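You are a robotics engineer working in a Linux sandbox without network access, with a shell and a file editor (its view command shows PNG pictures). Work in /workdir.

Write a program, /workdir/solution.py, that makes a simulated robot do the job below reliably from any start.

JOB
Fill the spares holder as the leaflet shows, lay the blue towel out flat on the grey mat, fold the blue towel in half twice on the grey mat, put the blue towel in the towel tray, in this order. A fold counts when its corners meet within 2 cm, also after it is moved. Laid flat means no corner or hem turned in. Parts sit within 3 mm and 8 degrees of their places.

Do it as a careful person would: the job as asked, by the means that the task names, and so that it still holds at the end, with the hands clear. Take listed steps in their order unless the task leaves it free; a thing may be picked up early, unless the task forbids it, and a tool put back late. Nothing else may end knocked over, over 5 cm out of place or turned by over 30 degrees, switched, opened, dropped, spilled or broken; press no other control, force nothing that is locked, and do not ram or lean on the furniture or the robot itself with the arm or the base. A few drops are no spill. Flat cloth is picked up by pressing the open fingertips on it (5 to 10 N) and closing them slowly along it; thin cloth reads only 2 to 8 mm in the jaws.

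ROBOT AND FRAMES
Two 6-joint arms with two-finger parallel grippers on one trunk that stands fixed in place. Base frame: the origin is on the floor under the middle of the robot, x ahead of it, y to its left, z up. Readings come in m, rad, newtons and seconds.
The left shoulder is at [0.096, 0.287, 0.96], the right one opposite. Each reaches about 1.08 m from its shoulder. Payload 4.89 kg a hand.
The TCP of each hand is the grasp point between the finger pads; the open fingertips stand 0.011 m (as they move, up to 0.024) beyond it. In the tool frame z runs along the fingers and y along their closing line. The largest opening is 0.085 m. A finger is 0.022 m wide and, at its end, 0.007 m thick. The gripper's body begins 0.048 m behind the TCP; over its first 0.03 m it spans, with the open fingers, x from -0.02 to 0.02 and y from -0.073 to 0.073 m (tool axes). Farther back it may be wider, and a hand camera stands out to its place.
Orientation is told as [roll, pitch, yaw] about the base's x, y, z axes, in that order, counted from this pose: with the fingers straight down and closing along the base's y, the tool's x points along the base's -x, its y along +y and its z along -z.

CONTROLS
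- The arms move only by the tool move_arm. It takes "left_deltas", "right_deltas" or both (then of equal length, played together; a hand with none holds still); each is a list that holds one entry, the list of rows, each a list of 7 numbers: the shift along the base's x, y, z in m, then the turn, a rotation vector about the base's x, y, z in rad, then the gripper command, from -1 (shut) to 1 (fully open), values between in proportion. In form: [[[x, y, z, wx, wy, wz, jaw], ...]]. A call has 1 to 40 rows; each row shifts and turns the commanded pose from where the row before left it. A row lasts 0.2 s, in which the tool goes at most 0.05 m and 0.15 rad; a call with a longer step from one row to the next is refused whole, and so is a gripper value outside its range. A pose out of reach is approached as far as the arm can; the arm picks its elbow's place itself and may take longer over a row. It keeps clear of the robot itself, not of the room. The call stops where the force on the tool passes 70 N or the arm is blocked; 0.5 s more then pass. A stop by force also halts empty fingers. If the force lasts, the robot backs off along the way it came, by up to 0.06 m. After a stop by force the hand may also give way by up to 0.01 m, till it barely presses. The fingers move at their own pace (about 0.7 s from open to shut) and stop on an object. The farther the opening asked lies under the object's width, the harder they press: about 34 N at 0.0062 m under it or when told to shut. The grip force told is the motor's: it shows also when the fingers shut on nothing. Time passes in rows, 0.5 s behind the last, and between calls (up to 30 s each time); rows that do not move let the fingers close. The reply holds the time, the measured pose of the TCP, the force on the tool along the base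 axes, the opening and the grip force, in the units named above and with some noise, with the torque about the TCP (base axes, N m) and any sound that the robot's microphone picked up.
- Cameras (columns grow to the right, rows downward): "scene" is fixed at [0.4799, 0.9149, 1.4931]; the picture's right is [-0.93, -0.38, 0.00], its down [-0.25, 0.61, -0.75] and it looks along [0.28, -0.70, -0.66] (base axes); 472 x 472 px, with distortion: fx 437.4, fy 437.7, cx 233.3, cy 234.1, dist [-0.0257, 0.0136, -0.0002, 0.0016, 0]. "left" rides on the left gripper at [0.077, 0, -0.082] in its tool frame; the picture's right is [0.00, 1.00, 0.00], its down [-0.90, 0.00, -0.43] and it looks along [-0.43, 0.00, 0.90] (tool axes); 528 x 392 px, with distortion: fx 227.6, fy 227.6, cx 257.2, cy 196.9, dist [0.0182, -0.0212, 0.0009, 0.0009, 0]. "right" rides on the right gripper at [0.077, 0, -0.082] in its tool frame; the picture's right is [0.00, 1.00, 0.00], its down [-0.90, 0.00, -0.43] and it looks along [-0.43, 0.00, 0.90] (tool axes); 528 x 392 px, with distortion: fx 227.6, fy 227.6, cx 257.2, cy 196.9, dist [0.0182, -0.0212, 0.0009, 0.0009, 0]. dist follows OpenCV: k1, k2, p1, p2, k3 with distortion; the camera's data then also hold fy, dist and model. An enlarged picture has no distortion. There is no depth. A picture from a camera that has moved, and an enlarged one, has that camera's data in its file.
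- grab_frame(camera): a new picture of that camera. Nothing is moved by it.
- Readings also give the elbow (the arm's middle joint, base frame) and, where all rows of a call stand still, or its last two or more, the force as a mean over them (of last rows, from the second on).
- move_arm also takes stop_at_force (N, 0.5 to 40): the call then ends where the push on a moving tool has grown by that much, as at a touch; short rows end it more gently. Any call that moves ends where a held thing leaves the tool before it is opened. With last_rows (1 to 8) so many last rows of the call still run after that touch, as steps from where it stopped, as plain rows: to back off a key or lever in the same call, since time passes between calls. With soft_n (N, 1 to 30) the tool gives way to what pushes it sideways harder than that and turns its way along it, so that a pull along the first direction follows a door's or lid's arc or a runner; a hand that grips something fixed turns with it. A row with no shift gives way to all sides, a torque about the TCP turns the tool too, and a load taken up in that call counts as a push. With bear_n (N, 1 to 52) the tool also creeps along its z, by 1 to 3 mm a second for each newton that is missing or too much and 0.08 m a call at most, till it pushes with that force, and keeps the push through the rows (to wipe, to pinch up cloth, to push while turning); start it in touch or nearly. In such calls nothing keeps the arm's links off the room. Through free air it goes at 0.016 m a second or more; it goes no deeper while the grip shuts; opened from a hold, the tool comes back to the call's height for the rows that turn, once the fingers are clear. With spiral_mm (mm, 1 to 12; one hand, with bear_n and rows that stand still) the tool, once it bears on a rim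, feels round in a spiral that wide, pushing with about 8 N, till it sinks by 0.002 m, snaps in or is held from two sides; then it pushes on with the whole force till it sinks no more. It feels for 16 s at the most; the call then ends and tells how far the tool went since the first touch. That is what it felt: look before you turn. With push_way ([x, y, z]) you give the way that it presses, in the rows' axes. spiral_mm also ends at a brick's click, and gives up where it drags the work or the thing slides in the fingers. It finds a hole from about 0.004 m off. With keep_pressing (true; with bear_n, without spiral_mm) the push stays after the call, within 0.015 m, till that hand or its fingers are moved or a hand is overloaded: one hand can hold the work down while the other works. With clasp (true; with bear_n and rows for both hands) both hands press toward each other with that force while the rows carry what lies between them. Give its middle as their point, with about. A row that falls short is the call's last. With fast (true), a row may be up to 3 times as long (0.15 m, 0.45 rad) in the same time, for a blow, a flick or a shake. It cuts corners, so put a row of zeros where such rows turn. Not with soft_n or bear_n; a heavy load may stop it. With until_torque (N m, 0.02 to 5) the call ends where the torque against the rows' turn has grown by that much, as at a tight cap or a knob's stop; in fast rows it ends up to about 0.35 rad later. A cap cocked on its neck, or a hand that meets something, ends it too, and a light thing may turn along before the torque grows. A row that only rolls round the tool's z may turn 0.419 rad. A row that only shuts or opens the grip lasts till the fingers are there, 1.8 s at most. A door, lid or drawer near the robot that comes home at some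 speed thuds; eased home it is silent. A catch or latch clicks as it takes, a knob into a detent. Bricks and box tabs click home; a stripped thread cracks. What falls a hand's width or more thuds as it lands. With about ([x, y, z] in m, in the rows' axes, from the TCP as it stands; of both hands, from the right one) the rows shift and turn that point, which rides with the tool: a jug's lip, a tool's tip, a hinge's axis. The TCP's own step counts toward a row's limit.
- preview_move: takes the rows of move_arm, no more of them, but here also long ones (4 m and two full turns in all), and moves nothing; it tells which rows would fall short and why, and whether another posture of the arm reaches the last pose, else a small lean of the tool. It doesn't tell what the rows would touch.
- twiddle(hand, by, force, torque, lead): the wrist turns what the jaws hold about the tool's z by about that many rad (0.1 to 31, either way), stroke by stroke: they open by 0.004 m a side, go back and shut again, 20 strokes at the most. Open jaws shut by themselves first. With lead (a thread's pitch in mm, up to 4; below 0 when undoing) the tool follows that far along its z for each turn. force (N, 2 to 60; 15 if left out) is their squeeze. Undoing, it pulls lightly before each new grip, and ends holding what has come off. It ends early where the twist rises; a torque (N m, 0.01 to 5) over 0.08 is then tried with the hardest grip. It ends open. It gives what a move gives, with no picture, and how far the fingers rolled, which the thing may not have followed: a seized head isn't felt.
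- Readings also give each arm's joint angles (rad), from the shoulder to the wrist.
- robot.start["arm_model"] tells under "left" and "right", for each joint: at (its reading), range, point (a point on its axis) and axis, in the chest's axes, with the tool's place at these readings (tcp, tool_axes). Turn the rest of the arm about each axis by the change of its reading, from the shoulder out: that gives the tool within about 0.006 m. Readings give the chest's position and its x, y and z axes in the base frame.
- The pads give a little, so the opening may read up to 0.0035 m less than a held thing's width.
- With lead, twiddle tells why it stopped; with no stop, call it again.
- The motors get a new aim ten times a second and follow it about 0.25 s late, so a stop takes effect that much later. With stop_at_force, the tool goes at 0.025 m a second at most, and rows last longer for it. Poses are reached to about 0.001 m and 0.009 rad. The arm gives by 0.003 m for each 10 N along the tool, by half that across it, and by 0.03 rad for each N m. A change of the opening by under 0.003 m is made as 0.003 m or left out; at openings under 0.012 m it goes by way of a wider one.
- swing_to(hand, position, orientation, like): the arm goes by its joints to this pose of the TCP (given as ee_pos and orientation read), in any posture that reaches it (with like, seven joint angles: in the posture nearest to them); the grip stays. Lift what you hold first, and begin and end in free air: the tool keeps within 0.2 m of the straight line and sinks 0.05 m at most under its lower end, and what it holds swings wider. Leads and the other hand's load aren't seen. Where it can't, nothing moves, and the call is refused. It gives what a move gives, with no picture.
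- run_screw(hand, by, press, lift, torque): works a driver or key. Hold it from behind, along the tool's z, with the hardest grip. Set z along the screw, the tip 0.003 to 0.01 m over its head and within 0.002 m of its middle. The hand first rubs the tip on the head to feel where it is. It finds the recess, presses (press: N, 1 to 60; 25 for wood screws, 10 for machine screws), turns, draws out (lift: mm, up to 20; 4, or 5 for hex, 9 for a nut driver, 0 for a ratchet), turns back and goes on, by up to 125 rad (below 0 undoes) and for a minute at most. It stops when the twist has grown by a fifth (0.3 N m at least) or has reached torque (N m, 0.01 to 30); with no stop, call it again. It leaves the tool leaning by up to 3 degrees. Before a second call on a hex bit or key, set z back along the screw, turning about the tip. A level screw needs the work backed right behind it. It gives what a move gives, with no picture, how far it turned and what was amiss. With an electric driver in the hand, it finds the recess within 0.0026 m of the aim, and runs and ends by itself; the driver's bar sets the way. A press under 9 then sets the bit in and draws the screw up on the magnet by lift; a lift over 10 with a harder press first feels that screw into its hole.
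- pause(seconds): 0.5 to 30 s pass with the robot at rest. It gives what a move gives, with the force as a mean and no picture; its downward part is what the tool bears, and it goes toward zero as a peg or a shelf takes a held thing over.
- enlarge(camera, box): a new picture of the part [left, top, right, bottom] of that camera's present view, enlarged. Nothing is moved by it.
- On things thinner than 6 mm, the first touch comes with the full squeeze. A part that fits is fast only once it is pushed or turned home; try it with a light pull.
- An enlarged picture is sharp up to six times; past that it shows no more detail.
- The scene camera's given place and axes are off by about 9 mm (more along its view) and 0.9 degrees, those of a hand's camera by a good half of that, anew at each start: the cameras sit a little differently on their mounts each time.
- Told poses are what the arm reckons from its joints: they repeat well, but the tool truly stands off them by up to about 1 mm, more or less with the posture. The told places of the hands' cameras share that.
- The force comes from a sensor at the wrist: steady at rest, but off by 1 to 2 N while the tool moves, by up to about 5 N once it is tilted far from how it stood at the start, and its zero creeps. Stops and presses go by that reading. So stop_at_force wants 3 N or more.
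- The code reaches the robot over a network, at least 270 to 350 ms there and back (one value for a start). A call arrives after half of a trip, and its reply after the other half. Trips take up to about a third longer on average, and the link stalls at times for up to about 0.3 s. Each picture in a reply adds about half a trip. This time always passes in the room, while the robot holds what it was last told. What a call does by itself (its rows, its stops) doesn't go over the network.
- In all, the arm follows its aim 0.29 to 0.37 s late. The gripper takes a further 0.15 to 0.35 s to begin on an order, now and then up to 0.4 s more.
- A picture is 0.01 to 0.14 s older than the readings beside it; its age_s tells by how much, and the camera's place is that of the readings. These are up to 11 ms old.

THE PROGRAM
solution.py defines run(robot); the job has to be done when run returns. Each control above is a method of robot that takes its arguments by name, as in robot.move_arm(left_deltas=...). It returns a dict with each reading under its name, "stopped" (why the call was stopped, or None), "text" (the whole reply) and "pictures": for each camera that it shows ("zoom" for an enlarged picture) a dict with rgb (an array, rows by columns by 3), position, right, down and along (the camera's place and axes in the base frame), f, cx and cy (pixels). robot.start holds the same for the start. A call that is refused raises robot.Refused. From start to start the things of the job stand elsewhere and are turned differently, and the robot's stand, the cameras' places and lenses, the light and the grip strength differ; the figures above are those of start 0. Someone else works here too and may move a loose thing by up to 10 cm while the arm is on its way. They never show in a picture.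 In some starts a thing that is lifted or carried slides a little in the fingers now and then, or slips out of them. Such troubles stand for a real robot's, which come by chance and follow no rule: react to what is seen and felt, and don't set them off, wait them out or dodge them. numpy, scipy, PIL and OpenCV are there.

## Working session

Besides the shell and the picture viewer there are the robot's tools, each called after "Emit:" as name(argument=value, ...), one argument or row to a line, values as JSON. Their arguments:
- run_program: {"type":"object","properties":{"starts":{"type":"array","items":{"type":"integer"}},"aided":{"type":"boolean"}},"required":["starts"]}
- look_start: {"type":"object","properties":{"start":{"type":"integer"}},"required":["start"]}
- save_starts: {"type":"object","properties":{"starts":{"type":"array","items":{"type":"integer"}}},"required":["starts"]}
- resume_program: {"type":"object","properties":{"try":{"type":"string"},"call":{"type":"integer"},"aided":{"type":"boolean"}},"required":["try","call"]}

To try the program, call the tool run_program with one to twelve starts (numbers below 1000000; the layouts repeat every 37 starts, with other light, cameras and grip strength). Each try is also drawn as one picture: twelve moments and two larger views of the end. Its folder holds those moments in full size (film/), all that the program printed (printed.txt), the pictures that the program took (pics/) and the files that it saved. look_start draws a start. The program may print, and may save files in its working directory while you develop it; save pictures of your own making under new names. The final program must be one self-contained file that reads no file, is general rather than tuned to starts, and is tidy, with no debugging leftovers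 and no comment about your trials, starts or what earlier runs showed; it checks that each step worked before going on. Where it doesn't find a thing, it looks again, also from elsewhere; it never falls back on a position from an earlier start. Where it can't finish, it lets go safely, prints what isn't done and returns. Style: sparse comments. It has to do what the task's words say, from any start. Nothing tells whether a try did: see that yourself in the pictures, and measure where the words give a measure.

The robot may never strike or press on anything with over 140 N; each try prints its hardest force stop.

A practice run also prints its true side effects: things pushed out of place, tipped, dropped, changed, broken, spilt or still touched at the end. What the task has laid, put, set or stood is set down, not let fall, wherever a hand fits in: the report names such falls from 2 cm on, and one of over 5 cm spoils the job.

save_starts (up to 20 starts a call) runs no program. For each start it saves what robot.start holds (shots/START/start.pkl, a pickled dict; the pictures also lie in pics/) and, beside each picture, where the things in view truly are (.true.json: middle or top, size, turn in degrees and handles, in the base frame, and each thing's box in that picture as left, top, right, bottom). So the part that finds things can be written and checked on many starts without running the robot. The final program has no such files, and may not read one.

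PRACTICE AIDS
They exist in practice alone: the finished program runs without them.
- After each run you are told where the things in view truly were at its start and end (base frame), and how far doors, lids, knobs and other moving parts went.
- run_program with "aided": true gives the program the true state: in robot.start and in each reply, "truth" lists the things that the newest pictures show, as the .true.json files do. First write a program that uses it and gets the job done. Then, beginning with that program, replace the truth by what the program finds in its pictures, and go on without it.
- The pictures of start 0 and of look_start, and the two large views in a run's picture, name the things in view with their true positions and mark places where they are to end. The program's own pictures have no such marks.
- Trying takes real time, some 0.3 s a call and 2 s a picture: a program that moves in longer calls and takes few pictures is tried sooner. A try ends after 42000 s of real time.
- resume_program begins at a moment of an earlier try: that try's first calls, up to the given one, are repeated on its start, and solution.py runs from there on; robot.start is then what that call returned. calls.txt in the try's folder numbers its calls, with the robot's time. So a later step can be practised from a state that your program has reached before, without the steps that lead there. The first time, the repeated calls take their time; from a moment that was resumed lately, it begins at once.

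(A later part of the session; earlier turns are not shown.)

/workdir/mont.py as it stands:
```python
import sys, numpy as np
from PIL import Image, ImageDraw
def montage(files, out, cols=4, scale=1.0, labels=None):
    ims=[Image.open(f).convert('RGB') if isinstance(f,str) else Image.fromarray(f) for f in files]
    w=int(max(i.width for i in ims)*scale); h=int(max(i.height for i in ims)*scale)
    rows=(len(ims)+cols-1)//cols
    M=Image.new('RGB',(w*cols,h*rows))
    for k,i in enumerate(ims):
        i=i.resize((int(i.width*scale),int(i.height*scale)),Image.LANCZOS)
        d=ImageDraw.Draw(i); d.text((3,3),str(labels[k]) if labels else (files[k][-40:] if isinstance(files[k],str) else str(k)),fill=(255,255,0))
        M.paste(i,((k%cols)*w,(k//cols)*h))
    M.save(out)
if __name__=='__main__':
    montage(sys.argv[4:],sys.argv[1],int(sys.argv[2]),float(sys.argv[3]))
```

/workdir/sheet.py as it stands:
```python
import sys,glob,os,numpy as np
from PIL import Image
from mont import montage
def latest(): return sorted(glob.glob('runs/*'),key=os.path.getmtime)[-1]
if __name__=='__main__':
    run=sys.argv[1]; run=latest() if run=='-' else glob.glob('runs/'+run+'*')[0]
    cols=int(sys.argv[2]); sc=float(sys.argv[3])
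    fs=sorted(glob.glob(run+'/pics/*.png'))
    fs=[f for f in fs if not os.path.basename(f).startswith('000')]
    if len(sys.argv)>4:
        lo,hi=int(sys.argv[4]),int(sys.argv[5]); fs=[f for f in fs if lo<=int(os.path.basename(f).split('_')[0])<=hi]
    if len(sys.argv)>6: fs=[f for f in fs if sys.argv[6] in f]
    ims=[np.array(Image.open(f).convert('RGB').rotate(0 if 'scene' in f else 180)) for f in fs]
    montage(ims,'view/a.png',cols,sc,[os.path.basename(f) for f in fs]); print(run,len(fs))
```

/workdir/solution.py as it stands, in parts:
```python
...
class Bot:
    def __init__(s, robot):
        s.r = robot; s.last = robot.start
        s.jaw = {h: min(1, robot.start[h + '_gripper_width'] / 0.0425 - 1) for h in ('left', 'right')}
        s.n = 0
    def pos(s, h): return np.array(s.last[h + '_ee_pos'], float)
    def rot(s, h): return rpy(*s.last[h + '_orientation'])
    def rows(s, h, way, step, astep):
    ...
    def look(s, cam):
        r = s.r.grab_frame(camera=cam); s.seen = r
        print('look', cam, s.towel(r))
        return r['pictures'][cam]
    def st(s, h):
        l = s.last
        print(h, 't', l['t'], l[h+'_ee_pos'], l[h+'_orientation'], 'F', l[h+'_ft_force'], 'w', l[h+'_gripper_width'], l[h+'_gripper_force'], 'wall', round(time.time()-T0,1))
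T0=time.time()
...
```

```bash
cd /workdir; python3 sheet.py - 4 0.9; cut -c1-420 $(ls -dt runs/* | head -1)/printed.txt
```

```text
runs/004_start0 11
[{'name': 'torch back cap', 'centre': [0.682, 0.608, 0.761], 'size': [0.015, 0.015, 0.042], 'yaw': 102.0, 'tilt': 0, 'foot_top_z': [0.74, 0.782]}, {'name': 'blue towel', 'centre': [0.715, -0.252, 0.758], 'corners': [[0.818, -0.275, 0.774], [0.811, -0.191, 0.741], [0.673, -0.175, 0.769], [0.636, -0.308, 0.747]], 'top_z': 0.796, 'own_corners': [[0.69, -0.246, 0.741], [0.642, -0.311, 0.773], [0.665, -0.296, 0.772], [0.8
look right {'name': 'blue towel', 'centre': [0.715, -0.252, 0.758], 'corners': [[0.818, -0.275, 0.774], [0.811, -0.191, 0.741], [0.673, -0.175, 0.769], [0.636, -0.308, 0.747]], 'top_z': 0.796, 'own_corners': [[0.69, -0.246, 0.741], [0.642, -0.311, 0.773], [0.665, -0.296, 0.772], [0.811, -0.191, 0.741]], 'lies_open': 0.26}
right t 7.2 [0.7895, -0.2104, 0.7998] [-0.006, -0.002, 0.599] F [-1.0, -0.1, 0.5] w 0.0428 0.0 wall 6.1
stopped stopped in row 9 (right hand): the force on the tool changed by as much as was asked; the commanded pose now lies on the row's line, as far along as the tool got
right t 9.8 [0.7897, -0.2104, 0.7638] [-0.006, 0.0, 0.599] F [-0.5, 0.1, 2.3] w 0.0428 0.4 wall 10.9
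look right {'name': 'blue towel', 'centre': [0.715, -0.252, 0.758], 'corners': [[0.818, -0.275, 0.774], [0.811, -0.191, 0.741], [0.673, -0.175, 0.769], [0.636, -0.308, 0.747]], 'top_z': 0.796, 'own_corners': [[0.69, -0.246, 0.741], [0.642, -0.311, 0.773], [0.665, -0.296, 0.772], [0.811, -0.191, 0.741]], 'lies_open': 0.26}
right t 16.0 [0.7901, -0.2098, 0.7655] [0.0, -0.007, 0.597] F [-0.6, -0.5, 6.5] w 0.0024 33.8 wall 40.8
look right {'name': 'blue towel', 'centre': [0.718, -0.251, 0.758], 'corners': [[0.809, -0.289, 0.762], [0.807, -0.19, 0.745], [0.675, -0.176, 0.771], [0.636, -0.308, 0.748]], 'top_z': 0.796, 'own_corners': [[0.69, -0.247, 0.741], [0.642, -0.31, 0.774], [0.677, -0.284, 0.772], [0.807, -0.19, 0.745]], 'lies_open': 0.26}
right t 21.1 [0.7234, -0.0618, 1.2215] [0.0, 0.0, 0.047] F [-0.4, 0.4, -0.2] w 0.0024 33.9 wall 65.0
left t 21.1 [0.7208, 0.3483, 0.9998] [-0.005, -1.098, -1.567] F [2.0, 0.9, -0.6] w 0.0852 0.0 wall 65.0
look left {'name': 'blue towel', 'centre': [0.708, -0.059, 1.015], 'corners': [[0.703, -0.157, 0.946], [0.774, -0.031, 0.933], [0.693, 0.022, 0.892], [0.668, -0.093, 0.897]], 'top_z': 1.208, 'own_corners': [[0.726, -0.061, 0.936], [0.664, -0.034, 0.827], [0.761, -0.051, 0.95], [0.748, -0.054, 1.202]], 'lies_open': 0.15}
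look scene {'name': 'blue towel', 'centre': [0.708, -0.056, 1.015], 'corners': [[0.67, -0.141, 0.943], [0.784, -0.059, 0.935], [0.727, 0.019, 0.891], [0.645, -0.066, 0.88]], 'top_z': 1.208, 'own_corners': [[0.728, -0.068, 0.937], [0.672, -0.017, 0.827], [0.764, -0.072, 0.95], [0.748, -0.054, 1.202]], 'lies_open': 0.15}
look right {'name': 'blue towel', 'centre': [0.707, -0.059, 1.015], 'corners': [[0.697, -0.153, 0.945], [0.778, -0.038, 0.934], [0.701, 0.02, 0.891], [0.654, -0.088, 0.879]], 'top_z': 1.208, 'own_corners': [[0.727, -0.063, 0.936], [0.66, -0.031, 0.827], [0.765, -0.056, 0.95], [0.748, -0.054, 1.202]], 'lies_open': 0.16}
look left {'name': 'blue towel', 'centre': [0.708, -0.058, 1.015], 'corners': [[0.686, -0.15, 0.944], [0.78, -0.045, 0.934], [0.71, 0.022, 0.891], [0.653, -0.081, 0.879]], 'top_z': 1.208, 'own_corners': [[0.726, -0.064, 0.936], [0.664, -0.024, 0.827], [0.765, -0.062, 0.95], [0.748, -0.054, 1.202]], 'lies_open': 0.15}
right t 27.1 [0.7303, -0.0581, 1.2209] [0.007, -0.019, 0.038] F [-0.8, -0.6, 0.3] w 0.0024 33.8 wall 95.9
look right {'name': 'blue towel', 'centre': [0.715, -0.055, 1.013], 'corners': [[0.695, -0.148, 0.943], [0.785, -0.04, 0.932], [0.714, 0.025, 0.889], [0.661, -0.081, 0.877]], 'top_z': 1.207, 'own_corners': [[0.733, -0.062, 0.935], [0.67, -0.024, 0.825], [0.774, -0.057, 0.949], [0.756, -0.05, 1.201]], 'lies_open': 0.15}
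look scene {'name': 'blue towel', 'centre': [0.715, -0.052, 1.013], 'corners': [[0.705, -0.145, 0.942], [0.785, -0.032, 0.932], [0.709, 0.028, 0.89], [0.662, -0.081, 0.877]], 'top_z': 1.207, 'own_corners': [[0.733, -0.054, 0.935], [0.668, -0.024, 0.826], [0.773, -0.049, 0.949], [0.756, -0.05, 1.201]], 'lies_open': 0.15}
```

View /workdir/view/a.png

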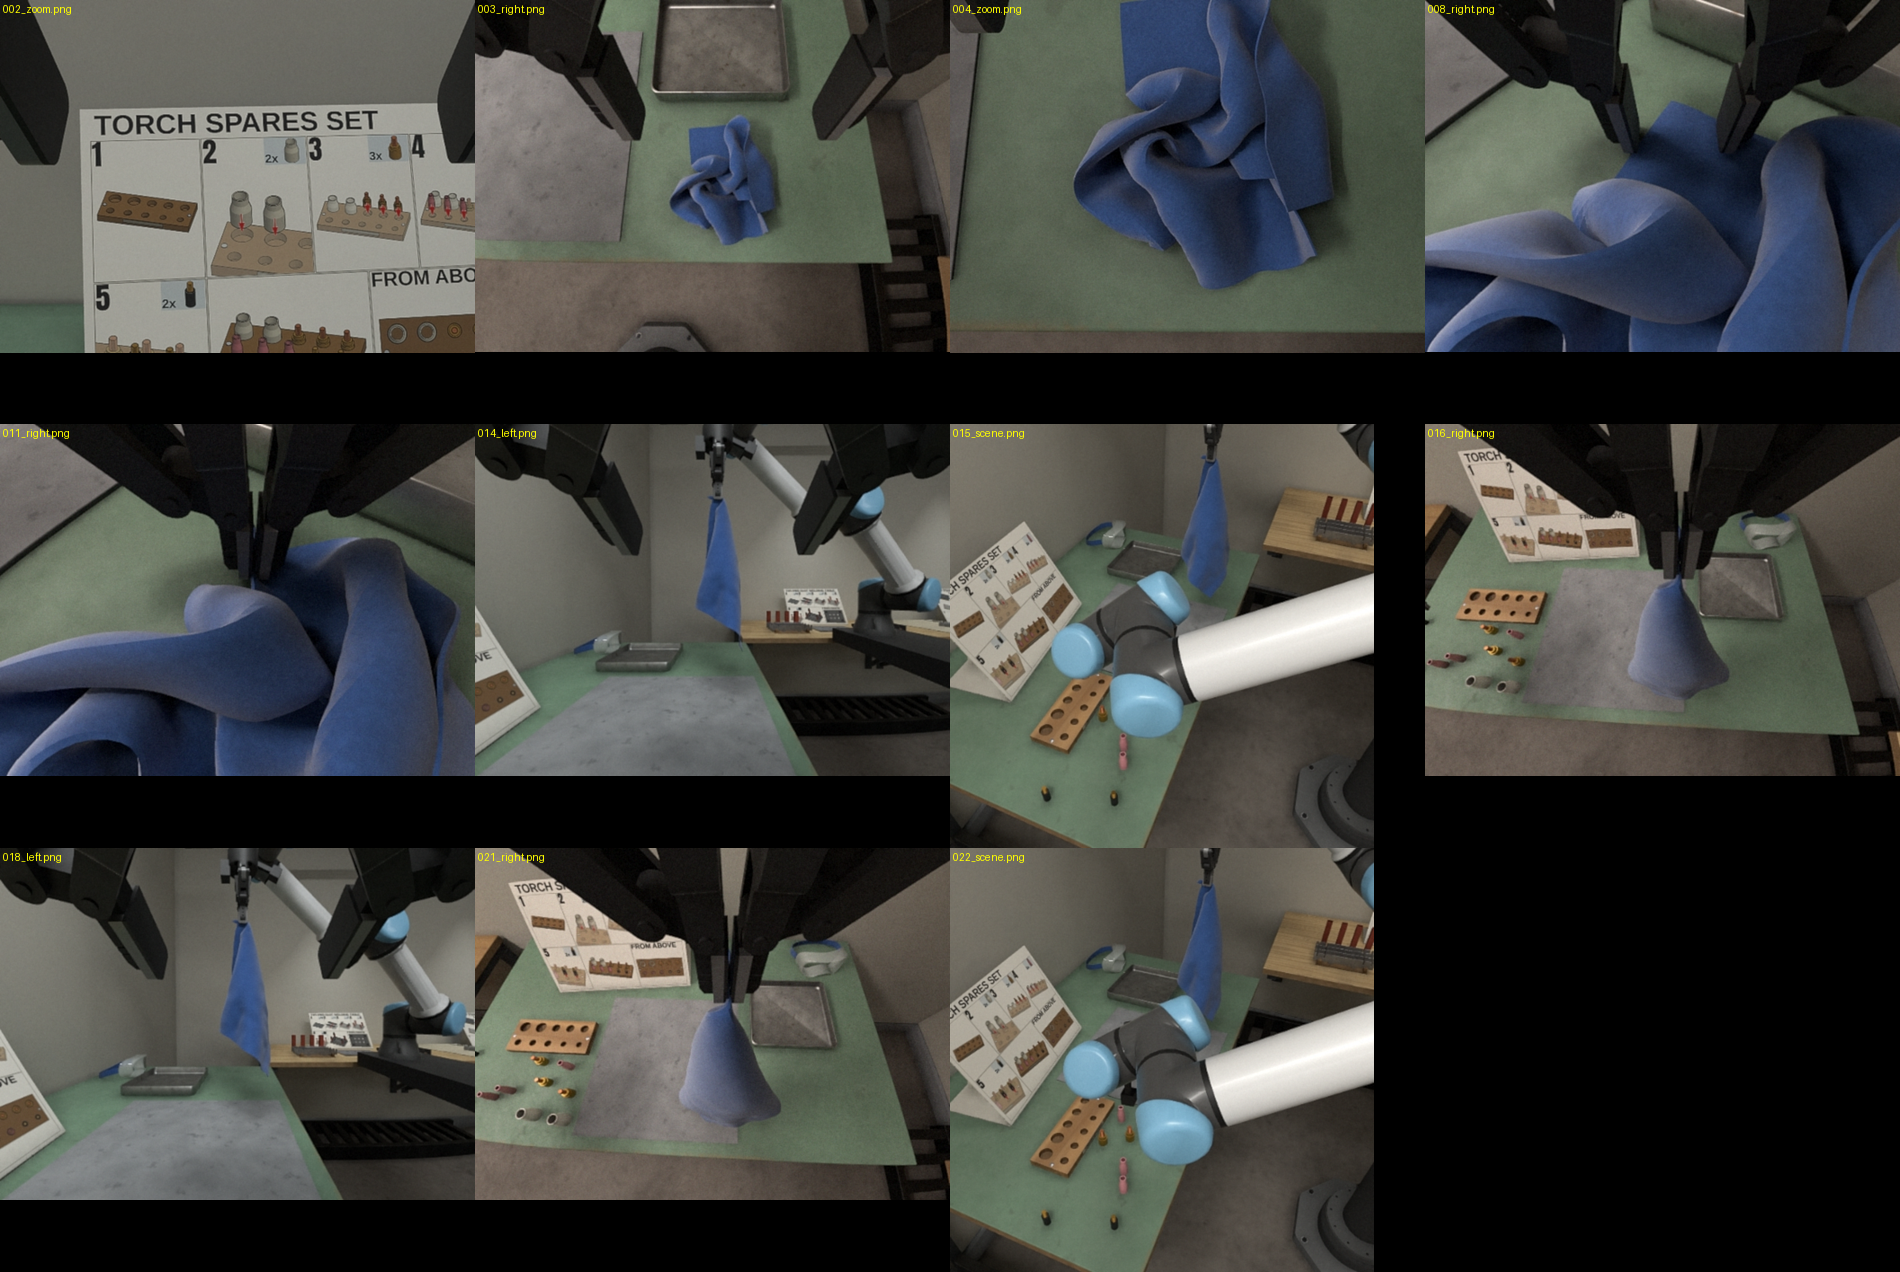

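```bash
cd /workdir; grep -h stopped runs/004_start0/printed.txt | cut -c1-300
cat > src/10_core.py <<'E'
import cv2
import numpy as np
from scipy import ndimage
from scipy.optimize import least_squares
from scipy.spatial.transform import Rotation

HANDS = ("left", "right")
SIDE = {"left": 1.0, "right": -1.0}
OTHER = {"left": "right", "right": "left"}
TOOL_DOWN = np.diag([-1.0, 1.0, -1.0])
FULL_OPEN = 0.085


class Trouble(Exception):
    """A step did not work out."""


def unit(v):
    v = np.asarray(v, float)
    return v / max(np.linalg.norm(v), 1e-9)


def heading(angle):
    return np.array([np.cos(angle), np.sin(angle)])


def bearing(v):
    return float(np.arctan2(v[1], v[0]))


def across(v):
    return np.array([-v[1], v[0]])


def wrap(angle, period=2 * np.pi):
    return (angle + period / 2) % period - period / 2


def distance(a, b):
    return float(np.linalg.norm(np.subtract(a, b)))


def pose(xy, z, yaw=0.0, lean=(0.0, 0.0)):
    """x, y, z, yaw, and the horizontal way in which the fingers lean (rad)."""
    return np.array([xy[0], xy[1], z, yaw, lean[0], lean[1]], float)


def turn_of(p):
    return Rotation.from_rotvec([p[5], -p[4], 0]) * Rotation.from_rotvec([0, 0, p[3]])


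def axes_of(p):
    return turn_of(p).as_matrix() @ TOOL_DOWN


def tip_length(width):
    """How far the fingertips stand beyond the TCP at this opening."""
    return float(np.interp(width, [0, 0.02, 0.043, 0.065, 0.085], [0.024, 0.0236, 0.0215, 0.0175, 0.011]))


class Arms:
    """Both arms: straight moves through poses, reach, and pictures."""

    def __init__(self, robot):
        self.robot = robot
        self.reading = robot.start
        self.aim = {h: np.zeros(6) for h in HANDS}
        self.opening = {h: min(robot.start[h + "_gripper_width"], FULL_OPEN) for h in HANDS}
        chest = np.array(robot.start["chest position"])
        self.root = {h: chest + robot.start["arm_model"][h]["point"][0] for h in HANDS}
        self.mount = {h: np.zeros(6) for h in HANDS}
        self.sync()

    def measured(self, hand):
        turn = Rotation.from_euler("xyz", self.reading[hand + "_orientation"])
        fingers = turn.apply([0, 0, -1])
        lean = unit(fingers[:2]) * np.arccos(np.clip(-fingers[2], -1, 1))
        yaw = (Rotation.from_rotvec([lean[1], -lean[0], 0]).inv() * turn).as_rotvec()[2]
        yaw = self.aim[hand][3] + wrap(yaw - self.aim[hand][3])
        return np.array([*self.reading[hand + "_ee_pos"], yaw, *lean])

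    def sync(self, hands=HANDS):
        for h in hands:
            self.aim[h] = self.measured(h)

    def width(self, hand):
        return self.reading[hand + "_gripper_width"]

    def force(self, hand):
        return np.array(self.reading[hand + "_ft_force"], float)

    def spare_reach(self, hand, p):
        """Metres by which the arm could still stretch in pose p."""
        fingers = axes_of(p)[:, 2]
        wrist = p[:3] - 0.242 * fingers - self.root[hand]
        offset = np.arcsin(min(1.0, 0.134 / np.hypot(*wrist[:2])))
        out = np.append(heading(bearing(wrist) + SIDE[hand] * offset), 0)
        normal = np.array([-out[1], out[0], 0])
        wrist = wrist - 0.1 * unit(np.cross(fingers, normal))
        return 0.817 - float(np.hypot(wrist @ out, wrist[2]))

    def outward(self, hand, xy):
        return unit(np.asarray(xy)[:2] - self.root[hand][:2])

    def within_reach(self, hand, p, way=None, spare=0.02, most=1.1):
        """Pose p, leaned along way just enough to be reached; None if it can't be."""
        way = self.outward(hand, p) if way is None else way
        for extra in np.arange(0, most + 1e-6, 0.02):
            q = p.copy()
            q[4:] += way * extra
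            if self.spare_reach(hand, q) >= spare:
                return q
        return None

    def rows(self, legs):
        rows = {h: [] for h in HANDS if any(h in leg or h + "_width" in leg for leg in legs)}
        for leg in legs:
            goal = {h: leg.get(h, self.aim[h]) for h in rows}
            count = leg.get("rows", 1)
            for h in rows:
                change = goal[h] - self.aim[h]
                turn = abs(change[3]) + np.hypot(*change[4:])
                count = max(count, np.linalg.norm(change[:3]) / leg.get("step", 0.048), turn / 0.145)
            count = int(np.ceil(count - 1e-6))
            for h in rows:
                poses = np.linspace(self.aim[h], goal[h], count + 1)
                width = leg.get(h + "_width", self.opening[h])
                widths = np.linspace(self.opening[h] if leg.get("gently") else width, width, count + 1)
                for a, b, w in zip(poses, poses[1:], widths[1:]):
                    turn = (turn_of(b) * turn_of(a).inv()).as_rotvec()
                    jaw = np.clip(2 * w / FULL_OPEN - 1, -1, 1)
                    rows[h].append([float(v) for v in (*(b - a)[:3], *turn, jaw)])
                self.aim[h], self.opening[h] = np.array(goal[h], float), width
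        return rows

    def move(self, *legs, **options):
        """Each leg is a dict of goal poses and widths. Returns why it stopped, or None."""
        rows = self.rows(legs)
        count = len(next(iter(rows.values())))
        for first in range(0, count, 40):
            deltas = {h + "_deltas": [r[first:first + 40]] for h, r in rows.items()}
            try:
                self.reading = self.robot.move_arm(**deltas, **options)
                stopped = self.reading["stopped"]
            except self.robot.Refused as refusal:
                stopped = f"refused: {refusal}"
            if stopped:
                self.sync(rows)
                return stopped
        if "bear_n" in options:
            self.sync(rows)
        return None

    def look(self, camera, box=None):
        if box is None:
            picture = self.robot.grab_frame(camera=camera)["pictures"][camera]
        else:
            picture = self.robot.enlarge(camera=camera, box=[int(v) for v in box])["pictures"]["zoom"]
        return View(picture, self.mount.get(camera))


class View:
    """A picture with its camera; mount is the camera's error in its own axes (shift, turn)."""

    def __init__(self, picture, mount=None):
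        self.rgb = np.asarray(picture["rgb"], np.uint8)
        self.told_place = np.array(picture["position"], float)
        told = np.array([picture[k] for k in ("right", "down", "along")], float).T
        self.told_axes = Rotation.from_matrix(told).as_matrix()
        f = picture["f"]
        self.matrix = np.array([[f, 0, picture["cx"]], [0, picture.get("fy", f), picture["cy"]], [0, 0, 1]])
        self.dist = np.array(picture.get("dist", np.zeros(5)), float)
        self.set_mount(np.zeros(6) if mount is None else mount)

    def set_mount(self, mount):
        self.place = self.told_place + self.told_axes @ mount[:3]
        self.axes = self.told_axes @ Rotation.from_rotvec(mount[3:]).as_matrix()

    def project(self, points):
        local = (np.asarray(points, float) - self.place) @ self.axes
        depth = np.maximum(local[..., 2], 1e-3)
        x, y = local[..., 0] / depth, local[..., 1] / depth
        k1, k2, p1, p2, _ = self.dist
        r2 = np.minimum(x * x + y * y, 2.6)
        gain = 1 + k1 * r2 + k2 * r2 * r2
        u = x * gain + 2 * p1 * x * y + p2 * (r2 + 2 * x * x)
        v = y * gain + 2 * p2 * x * y + p1 * (r2 + 2 * y * y)
        return np.stack([u, v], -1) * self.matrix[[0, 1], [0, 1]] + self.matrix[:2, 2]

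    def rays(self, pixels):
        pixels = np.asarray(pixels, float)
        flat = cv2.undistortPoints(pixels.reshape(-1, 1, 2), self.matrix, self.dist).reshape(-1, 2)
        return (np.c_[flat, np.ones(len(flat))] @ self.axes.T).reshape(*pixels.shape[:-1], 3)

    def on_level(self, pixels, z):
        rays = self.rays(pixels)
        return (self.place + rays * ((z - self.place[2]) / rays[..., 2:]))[..., :2]

    def plan(self, grid, z, image=None):
        """The picture as seen from straight above at height z."""
        pixels = self.project(grid.points(z)).astype(np.float32)
        return cv2.remap(self.rgb if image is None else image, pixels, None, cv2.INTER_LINEAR)


class Grid:
    """A map of the table: rows run toward the robot, columns to its right."""

    def __init__(self, middle, half, cell):
        self.cell = cell
        self.origin = np.asarray(middle, float)[:2] + half
        self.shape = tuple(int(n) for n in np.round(2 * np.broadcast_to(half, 2) / cell) + 1)

    def points(self, z):
        rows, columns = np.indices(self.shape)
        xy = self.place(np.stack([columns, rows], -1))
        return np.dstack([xy, np.full(self.shape, z)])

    def place(self, pixels):
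        return self.origin - np.asarray(pixels, float)[..., ::-1] * self.cell

    def pixel(self, xy):
        return ((self.origin - np.asarray(xy, float)[..., :2]) / self.cell)[..., ::-1]
E
cat > src/dev.py <<'E'


import time, pickle, json
class Spy:
    def __init__(s, robot):
        s._r = robot; s.start = robot.start; s.Refused = robot.Refused; s.n = 0; s.t0 = time.time()
        s.f = open('log.txt', 'w'); s.truth = robot.start.get('truth', [])
    def log(s, *a):
        print(*a, file=s.f); s.f.flush()
    def thing(s, name):
        for t in s.truth:
            if t['name'] == name: return t
    def __getattr__(s, name):
        fn = getattr(s._r, name)
        def call(**kw):
            s.n += 1
            try: r = fn(**kw)
            except s.Refused as e:
                s.log(s.n, name, 'REFUSED', e); raise
            s.truth = r.get('truth', s.truth)
            msg = f"{s.n} {name} wall {time.time()-s.t0:.0f}"
            if 't' in r:
                msg += f" t {r['t']}"
                for h in ('left', 'right'):
                    if h + '_deltas' in kw or name == 'pause':
                        msg += f" | {h[0]} {r[h+'_ee_pos']} F {r[h+'_ft_force']} w {r[h+'_gripper_width']}"
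                msg += ' ' + str({k: v for k, v in kw.items() if 'deltas' not in k} or '')
                extra = [l for l in r['text'].split('\n') if not l.startswith(('t:', 'left_', 'right_', 'chest', 'left joints', 'right joints'))]
                if r['stopped']: msg += ' STOP ' + r['stopped'][:200]
                elif extra: msg += ' TEXT ' + ' / '.join(extra)[:200]
            t = s.thing('blue towel')
            if t and 'truth' in r and r.get('pictures'): msg += f" towel {t['own_corners']} open {t['lies_open']} top {t['top_z']}"
            s.log(msg)
            for cam, p in r.get('pictures', {}).items():
                pickle.dump(dict(p, truth=r.get('truth')), open(f'p{s.n:03d}_{kw.get("camera")}_{cam}.pkl', 'wb'))
            return r
        return call
def dump(name, img, marks=(), grid=None):
    img = np.ascontiguousarray(img).copy()
    if img.ndim == 2: img = np.dstack([img.astype(np.uint8) * 255] * 3)
    for k, m in enumerate(marks):
        c = tuple(int(v) for v in (grid.pixel(m) if grid else m))
        cv2.circle(img, c, 4, (255, 0, 0), 1); cv2.putText(img, str(k), (c[0] + 5, c[1]), 0, 0.45, (255, 255, 0))
    cv2.imwrite(f'd_{name}.png', img[..., ::-1])
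E
cat > exp/e3.py <<'E'
TZ = 0.744
def blue(rgb):
    f = cv2.GaussianBlur(rgb.astype(np.float32), (0, 0), 0.8)
    return (f[..., 2] - 0.5 * (f[..., 0] + f[..., 1])) / (f.sum(-1) / 3 + 12) > 0.2
def outline(view, grid):
    img = view.plan(grid, TZ + 0.003)
    m = cv2.morphologyEx(blue(img).astype(np.uint8), cv2.MORPH_OPEN, np.ones((3, 3)))
    c = max(cv2.findContours(m, cv2.RETR_EXTERNAL, cv2.CHAIN_APPROX_NONE)[0], key=cv2.contourArea)
    return img, grid.place(c[:, 0])
def pinch(A, spots, width=0.035, n=4):
    up = {h: p + [0, 0, 0.06, 0, 0, 0] for h, p in spots.items()}
    W = {h + '_width': width for h in spots}
    A.move({**up, **W}, {h: p + [0, 0, 0.004, 0, 0, 0] for h, p in spots.items()})
    for h in spots:
        A.move({h: A.aim[h], 'rows': 2}, bear_n=6)
        A.move({h + '_width': 0, 'rows': n, 'gently': True}, bear_n=7)
def spot(A, h, xy, yaw, z=TZ):
    yaw = wrap(yaw, np.pi)
    p = pose(xy, z + tip_length(0.035), yaw)
    return p
def run(robot):
    robot = Spy(robot); A = Arms(robot)
    mat = np.array(robot.thing('grey mat')['top'][:2]); T = robot.thing('blue towel')
    park = {'left': pose((0.6, mat[1] + 0.35), 1.05), 'right': pose((0.6, mat[1] - 0.35), 1.05)}
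    G = Grid(mat + [-0.03, -0.1], np.array([0.25, 0.35]), 0.001)
    def see(h, name):
        A.move({h: pose((mat[0] - 0.13, mat[1] + SIDE[h] * 0.05), 1.08, 0, (0.1, 0))})
        img, o = outline(A.look(h), G)
        dump(name, img, robot.thing('blue towel')['own_corners'], G)
        return o
    c = min(T['own_corners'], key=lambda c: c[2] - 0.3 * distance(c[:2], T['centre'][:2]))
    d = unit(np.array(c[:2]) - T['centre'][:2])
    A.move({'left': park['left'], 'right': pose(c[:2], 0.95)})
    pinch(A, {'right': spot(A, 'right', c[:2] - 0.025 * d, bearing(d), 0.74)})
    x = mat[0] - 0.05
    def trail(h):
        s = SIDE[h]
        high = lambda xy, z: A.within_reach(h, pose(xy, z))
        A.move({h: high(A.aim[h][:2], 0.95)}, {h: high((x, mat[1] - s * 0.1), 1.2)}, {h: A.aim[h] * 0 + high((x, mat[1] - s * 0.13), 1.17), 'rows': 3},
               {h: high((x, mat[1] + s * 0.05), 0.93), 'step': 0.04}, {h: high((x, mat[1] + s * 0.2), 0.80), 'step': 0.04})
    trail('right')
    A.move({'right': pose((x, mat[1] - 0.24), 0.775)}, {'right_width': 0.04, 'rows': 2}, {'right': pose((x, mat[1] - 0.24), 0.9)}, {'right': park['right'], 'right_width': 0.085})
    o = see('left', 'a')
    tip = o[np.argmax(o[:, 1])]
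    d = unit(tip - o[np.linalg.norm(o - tip, axis=1) < 0.05].mean(0))
    pinch(A, {'left': spot(A, 'left', tip - 0.022 * d, bearing(d))})
    trail('left')
    o = see('right', 'b')
    k = np.argmin(o[:, 1]); tip = o[k]
    near = o[np.linalg.norm(o - tip, axis=1) < 0.065]; ring = near[np.linalg.norm(near - tip, axis=1) > 0.06]
    q = ring[np.argmin(ring[:, 0])]; along = unit(q - tip); inward = across(along) * np.sign(across(along) @ (near.mean(0) - tip))
    pinch(A, {'right': spot(A, 'right', q + 0.012 * inward, bearing(inward))})
    span = distance(A.aim['left'][:2], A.aim['right'][:2]); robot.log('span', span)
    def both(xx, z, span):
        return {h: A.within_reach(h, pose((xx, mat[1] - 0.03 + SIDE[h] * span / 2), z, A.aim[h][3])) for h in HANDS}
    A.move(both(x, 0.9, span - 0.01), both(mat[0] + 0.07, 1.05, span - 0.01))
    A.look('scene')
    for e in (0.0, 0.01, 0.02):
        A.move(both(mat[0] + 0.07, 1.05, span + e), {**both(mat[0] + 0.07, 1.05, span + e), 'rows': 2})
    A.look('scene')
    A.move({**both(mat[0] + 0.07, 0.99, span)}, {**both(mat[0] - 0.1, 0.80, span), 'step': 0.03}, {**both(mat[0] - 0.15, 0.775, span), 'step': 0.03}, {'left_width': 0.04, 'right_width': 0.04, 'rows': 2})
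    A.move(both(mat[0] - 0.15, 0.9, span), {**park, 'left_width': 0.085, 'right_width': 0.085})
    see('left', 'c')
E
cat src/10_core.py src/dev.py exp/e3.py > solution.py
```

```text
stopped stopped in row 9 (right hand): the force on the tool changed by as much as was asked; the commanded pose now lies on the row's line, as far along as the tool got
```

Emit:
run_program(
  starts=[0,1,2,3],
  aided=true,
)

```text
start 0: the program ran to its end; ended at 67 s after 27 calls; force stops 0; side effects: none; picture: runs/005_start0/film.png
truly, at the start (base frame, m): wide torch cup middle [0.666, 0.402, 0.764], turned 11.0 degrees; wide torch cup middle [0.659, 0.323, 0.764], turned 62.0 degrees; gas lens middle [0.743, 0.4, 0.762], turned 86.0 degrees; gas lens middle [0.719, 0.33, 0.762], turned -175.0 degrees; gas lens middle [0.798, 0.434, 0.762], turned 9.0 degrees; small torch cup middle [0.718, 0.489, 0.763], turned -177.0 degrees; small torch cup middle [0.7, 0.529, 0.763], turned 128.0 degrees; small torch cup middle [0.787, 0.355, 0.763], turned -32.0 degrees; torch back cap middle [0.81, 0.651, 0.761], turned -124.0 degrees; torch back cap middle [0.682, 0.608, 0.761], turned 102.0 degrees; blue towel middle [0.715, -0.252, 0.758], its own corners [[0.69, -0.246, 0.741], [0.642, -0.311, 0.773], [0.665, -0.296, 0.772], [0.811, -0.191, 0.741]], 26% lying open; grey mat top [0.821, 0.1, 0.744], turned -90.0 degrees; towel tray top [0.971, -0.245, 0.744], turned -90.0 degrees
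truly, at the end (base frame, m): wide torch cup middle [0.666, 0.402, 0.764], turned 11.0 degrees; wide torch cup middle [0.659, 0.323, 0.764], turned 62.0 degrees; gas lens middle [0.743, 0.4, 0.762], turned 86.0 degrees; gas lens middle [0.719, 0.33, 0.762], turned -175.0 degrees; gas lens middle [0.798, 0.434, 0.762], turned 9.0 degrees; small torch cup middle [0.718, 0.489, 0.763], turned -177.0 degrees; small torch cup middle [0.7, 0.529, 0.763], turned 128.0 degrees; small torch cup middle [0.787, 0.355, 0.763], turned -32.0 degrees; torch back cap middle [0.81, 0.651, 0.761], turned -124.0 degrees; torch back cap middle [0.682, 0.608, 0.761], turned 102.0 degrees; blue towel middle [0.728, 0.037, 0.753], its own corners [[0.781, 0.114, 0.745], [0.658, 0.205, 0.752], [0.794, 0.111, 0.745], [0.768, -0.154, 0.75]], 40% lying open; grey mat top [0.821, 0.1, 0.744], turned -90.0 degrees; towel tray top [0.971, -0.245, 0.744], turned -90.0 degrees

start 1: the program ran to its end; ended at 76 s after 27 calls; force stops 0; side effects: none; picture: runs/005_start1/film.png
truly, at the start (base frame, m): wide torch cup middle [0.852, 0.4, 0.764], turned 67.0 degrees; wide torch cup middle [0.722, 0.393, 0.764], turned 57.0 degrees; gas lens middle [0.736, 0.456, 0.762], turned 146.0 degrees; gas lens middle [0.787, 0.414, 0.762], turned -144.0 degrees; gas lens middle [0.733, 0.592, 0.762], turned -129.0 degrees; small torch cup middle [0.798, 0.487, 0.763], turned -155.0 degrees; small torch cup middle [0.705, 0.335, 0.763], turned -107.0 degrees; small torch cup middle [0.808, 0.338, 0.763], turned -169.0 degrees; torch back cap middle [0.764, 0.343, 0.761], turned 23.0 degrees; torch back cap middle [0.684, 0.545, 0.761], turned 102.0 degrees; blue towel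 middle [0.762, -0.237, 0.755], its own corners [[0.732, -0.249, 0.741], [0.699, -0.292, 0.762], [0.716, -0.276, 0.753], [0.849, -0.139, 0.741]], 28% lying open; grey mat top [0.871, 0.1, 0.744], turned -90.0 degrees; towel tray top [1.021, -0.245, 0.744], turned -90.0 degrees
truly, at the end (base frame, m): wide torch cup middle [0.852, 0.4, 0.764], turned 67.0 degrees; wide torch cup middle [0.722, 0.393, 0.764], turned 57.0 degrees; gas lens middle [0.736, 0.456, 0.762], turned 146.0 degrees; gas lens middle [0.787, 0.414, 0.762], turned -144.0 degrees; gas lens middle [0.733, 0.592, 0.762], turned -129.0 degrees; small torch cup middle [0.798, 0.487, 0.763], turned -155.0 degrees; small torch cup middle [0.705, 0.335, 0.763], turned -107.0 degrees; small torch cup middle [0.808, 0.338, 0.763], turned -169.0 degrees; torch back cap middle [0.764, 0.343, 0.761], turned 23.0 degrees; torch back cap middle [0.684, 0.545, 0.761], turned 102.0 degrees; blue towel middle [0.781, 0.059, 0.75], its own corners [[0.911, 0.097, 0.747], [0.729, 0.214, 0.747], [0.909, 0.036, 0.754], [0.74, -0.114, 0.743]], 49% lying open; grey mat top [0.871, 0.1, 0.744], turned -90.0 degrees; towel tray top [1.021, -0.245, 0.744], turned -90.0 degrees

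start 2: the program ran to its end; ended at 81 s after 27 calls; force stops 0; side effects: none; picture: runs/005_start2/film.png
truly, at the start (base frame, m): wide torch cup middle [0.691, 0.378, 0.764], turned 5.0 degrees; wide torch cup middle [0.74, 0.31, 0.764], turned 121.0 degrees; gas lens middle [0.687, 0.176, 0.762], turned -89.0 degrees; gas lens middle [0.745, 0.41, 0.762], turned 42.0 degrees; gas lens middle [0.811, 0.25, 0.762], turned -147.0 degrees; small torch cup middle [0.686, 0.48, 0.763], turned 91.0 degrees; small torch cup middle [0.704, 0.261, 0.763], turned 88.0 degrees; small torch cup middle [0.786, 0.367, 0.763], turned -111.0 degrees; torch back cap middle [0.65, 0.194, 0.761], turned -32.0 degrees; torch back cap middle [0.757, 0.25, 0.761], turned -45.0 degrees; blue towel middle [0.702, -0.398, 0.757], its own corners [[0.681, -0.404, 0.741], [0.647, -0.457, 0.762], [0.685, -0.388, 0.776], [0.777, -0.312, 0.741]], 26% lying open; grey mat top [0.821, -0.05, 0.744], turned -90.0 degrees; towel tray top [0.973, -0.377, 0.744], turned -89.0 degrees; towel tray middle [0.973, -0.377, 0.755], turned -89.0 degrees
truly, at the end (base frame, m): wide torch cup middle [0.691, 0.378, 0.764], turned 5.0 degrees; wide torch cup middle [0.74, 0.31, 0.764], turned 121.0 degrees; gas lens middle [0.687, 0.176, 0.762], turned -89.0 degrees; gas lens middle [0.745, 0.41, 0.762], turned 42.0 degrees; gas lens middle [0.811, 0.25, 0.762], turned -147.0 degrees; small torch cup middle [0.686, 0.48, 0.763], turned 91.0 degrees; small torch cup middle [0.704, 0.261, 0.763], turned 88.0 degrees; small torch cup middle [0.786, 0.367, 0.763], turned -111.0 degrees; torch back cap middle [0.65, 0.194, 0.761], turned -32.0 degrees; torch back cap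 middle [0.757, 0.25, 0.761], turned -45.0 degrees; blue towel middle [0.78, 0.013, 0.756], its own corners [[0.801, -0.066, 0.745], [0.614, 0.003, 0.773], [0.866, -0.054, 0.752], [0.788, -0.031, 0.745]], 29% lying open; grey mat top [0.821, -0.05, 0.744], turned -90.0 degrees; towel tray top [0.973, -0.377, 0.744], turned -89.0 degrees

start 3: the program ran to its end; ended at 75 s after 27 calls; force stops 0; side effects: none; picture: runs/005_start3/film.png
truly, at the start (base frame, m): wide torch cup middle [0.662, 0.274, 0.764], turned -68.0 degrees; wide torch cup middle [0.731, 0.523, 0.764], turned 66.0 degrees; gas lens middle [0.725, 0.305, 0.762], turned 122.0 degrees; gas lens middle [0.61, 0.211, 0.762], turned -109.0 degrees; gas lens middle [0.658, 0.331, 0.762], turned 57.0 degrees; small torch cup middle [0.649, 0.453, 0.763], turned 165.0 degrees; small torch cup middle [0.769, 0.317, 0.763], turned -27.0 degrees; small torch cup middle [0.716, 0.444, 0.763], turned -19.0 degrees; torch back cap middle [0.707, 0.401, 0.761], turned -24.0 degrees; torch back cap middle [0.749, 0.372, 0.761], turned 107.0 degrees; blue towel middle [0.718, -0.394, 0.757], its own corners [[0.696, -0.399, 0.741], [0.7, -0.478, 0.745], [0.681, -0.431, 0.778], [0.807, -0.306, 0.741]], 28% lying open; grey mat top [0.821, 0.0, 0.744], turned -90.0 degrees; towel tray top [0.971, -0.345, 0.744], turned -90.0 degrees
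truly, at the end (base frame, m): wide torch cup middle [0.662, 0.274, 0.764], turned -68.0 degrees; wide torch cup middle [0.731, 0.523, 0.764], turned 66.0 degrees; gas lens middle [0.725, 0.305, 0.762], turned 122.0 degrees; gas lens middle [0.61, 0.211, 0.762], turned -109.0 degrees; gas lens middle [0.658, 0.331, 0.762], turned 57.0 degrees; small torch cup middle [0.649, 0.453, 0.763], turned 165.0 degrees; small torch cup middle [0.769, 0.317, 0.763], turned -27.0 degrees; small torch cup middle [0.716, 0.444, 0.763], turned -19.0 degrees; torch back cap middle [0.707, 0.401, 0.761], turned -24.0 degrees; torch back cap middle [0.749, 0.372, 0.761], turned 107.0 degrees; blue towel middle [0.797, -0.162, 0.755], its own corners [[0.883, -0.174, 0.762], [0.827, -0.076, 0.745], [0.871, -0.197, 0.759], [0.711, -0.245, 0.763]], 30% lying open; grey mat top [0.821, 0.0, 0.744], turned -90.0 degrees; towel tray top [0.971, -0.345, 0.744], turned -90.0 degrees
```

```bash
cd /workdir; ls -t runs | head -4; ls runs/$(ls -t runs | head -1)
```

```text
005_start2
005_start1
005_start3
005_start0
calls.txt
d_a.png
d_b.png
d_c.png
film
film.png
log.txt
p008_left_left.pkl
p014_right_right.pkl
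p019_scene_scene.pkl
p023_scene_scene.pkl
p027_left_left.pkl
pics
printed.txt
solution.py
```

```bash
cd /workdir; cut -c1-250 runs/005_start0/log.txt; for i in 1 2 3; do tail -1 runs/005_start$i/log.txt | cut -c1-40; done; python3 mont.py view/a.png 3 0.8 runs/005_start*/d_*.png
```

```text
1 move_arm wall 2 t 2.0 | l [0.5994, 0.4508, 1.0505] F [0.1, 0.1, 0.0] w 0.0852 | r [0.8109, -0.1905, 0.9501] F [-0.4, -0.3, 0.7] w 0.0852 
2 move_arm wall 4 t 4.1 | r [0.7901, -0.2047, 0.7667] F [-0.6, -0.5, 0.0] w 0.0348 
3 move_arm wall 8 t 5.4 | r [0.7905, -0.2045, 0.7643] F [-2.1, -0.4, 6.4] w 0.0352 {'bear_n': 6}
4 move_arm wall 22 t 7.7 | r [0.7908, -0.2038, 0.7661] F [-0.3, -0.2, 7.0] w 0.0024 {'bear_n': 7}
5 move_arm wall 63 t 14.6 | r [0.7695, -0.1, 0.7965] F [-1.0, 0.0, 0.2] w 0.0024 
6 move_arm wall 77 t 18.4 | r [0.5982, -0.2501, 1.046] F [-0.5, -0.2, 0.0] w 0.0852 
7 move_arm wall 78 t 20.6 | l [0.6905, 0.1489, 1.0798] F [0.1, 0.3, 0.3] w 0.0852 
8 grab_frame wall 80 towel [[0.781, 0.114, 0.745], [0.668, 0.211, 0.754], [0.797, 0.112, 0.745], [0.779, -0.155, 0.75]] open 0.41 top 0.786
9 move_arm wall 84 t 24.5 | l [0.6644, 0.1868, 0.7704] F [-0.1, 0.3, 0.7] w 0.0352 
10 move_arm wall 89 t 25.8 | l [0.6647, 0.1865, 0.7688] F [-1.1, 0.6, 6.6] w 0.0356 {'bear_n': 6}
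11 move_arm wall 131 t 33.1 | l [0.6649, 0.1867, 0.7694] F [-0.4, -1.7, 7.0] w 0.0 {'bear_n': 7}
12 move_arm wall 138 t 34.3 | l [0.6642, 0.1866, 0.8076] F [-0.1, 0.5, -0.2] w 0.0  STOP stopped in row 3 (left hand): the held thing left the tool; the commanded pose is now the measured one
13 move_arm wall 140 t 36.6 | r [0.6897, 0.0504, 1.0764] F [-0.9, -0.7, 0.4] w 0.0852 
14 grab_frame wall 141 towel [[0.781, 0.114, 0.745], [0.673, 0.213, 0.75], [0.797, 0.112, 0.745], [0.778, -0.155, 0.75]] open 0.41 top 0.781
15 move_arm wall 147 t 39.9 | r [0.7292, -0.1027, 0.7685] F [-2.1, -0.7, 5.8] w 0.0352 
16 move_arm wall 156 t 41.2 | r [0.7293, -0.1026, 0.7685] F [-2.5, -1.7, 6.3] w 0.0356 {'bear_n': 6}
17 move_arm wall 215 t 48.3 | r [0.7291, -0.1011, 0.77] F [-1.7, 3.0, 7.1] w 0.0088 {'bear_n': 7}
span 0.294929313565132
18 move_arm wall 224 t 49.8 | l [0.7631, 0.2108, 0.893] F [0.2, -0.3, 0.0] w 0.0 | r [0.7677, -0.0749, 0.8882] F [-0.8, 0.0, 0.6] w 0.0  STOP stopped in row 3 (right hand): the held thing left the tool; the commanded pose is now the measured one
19 grab_frame wall 225 towel [[0.781, 0.114, 0.745], [0.658, 0.205, 0.752], [0.794, 0.111, 0.745], [0.768, -0.154, 0.75]] open 0.4 top 0.785
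20 move_arm wall 227 t 52.5 | l [0.8908, 0.2174, 1.0499] F [-0.2, -0.5, 0.0] w 0.0 | r [0.8911, -0.0778, 1.0499] F [0.0, 0.0, 0.3] w 0.0 
21 move_arm wall 229 t 54.0 | l [0.8911, 0.2221, 1.05] F [0.0, -0.1, -0.1] w 0.0 | r [0.8905, -0.0826, 1.0499] F [0.5, 0.9, -0.3] w 0.0 
22 move_arm wall 230 t 55.5 | l [0.8912, 0.2277, 1.0502] F [0.4, -0.2, -0.1] w 0.0 | r [0.8909, -0.0879, 1.0499] F [-0.5, 0.1, 0.4] w 0.0 
23 grab_frame wall 231 towel [[0.781, 0.114, 0.745], [0.658, 0.205, 0.752], [0.794, 0.111, 0.745], [0.768, -0.154, 0.75]] open 0.4 top 0.785
24 move_arm wall 236 t 60.9 | l [0.6711, 0.2173, 0.7751] F [0.4, -0.2, 0.3] w 0.04 | r [0.6708, -0.0781, 0.7755] F [0.0, -0.3, 0.3] w 0.04 
25 move_arm wall 239 t 64.0 | l [0.5999, 0.4506, 1.0504] F [0.3, 0.2, -0.2] w 0.0852 | r [0.5999, -0.2505, 1.05] F [-0.6, 0.6, -0.5] w 0.0852 
26 move_arm wall 241 t 66.4 | l [0.6905, 0.1486, 1.0806] F [-0.1, 0.4, -0.4] w 0.0852 
27 grab_frame wall 242 towel [[0.781, 0.114, 0.745], [0.658, 0.205, 0.752], [0.794, 0.111, 0.745], [0.768, -0.154, 0.75]] open 0.4 top 0.785
27 grab_frame wall 393 towel [[0.911, 0.
27 grab_frame wall 479 towel [[0.801, -0
27 grab_frame wall 337 towel [[0.883, -0
```

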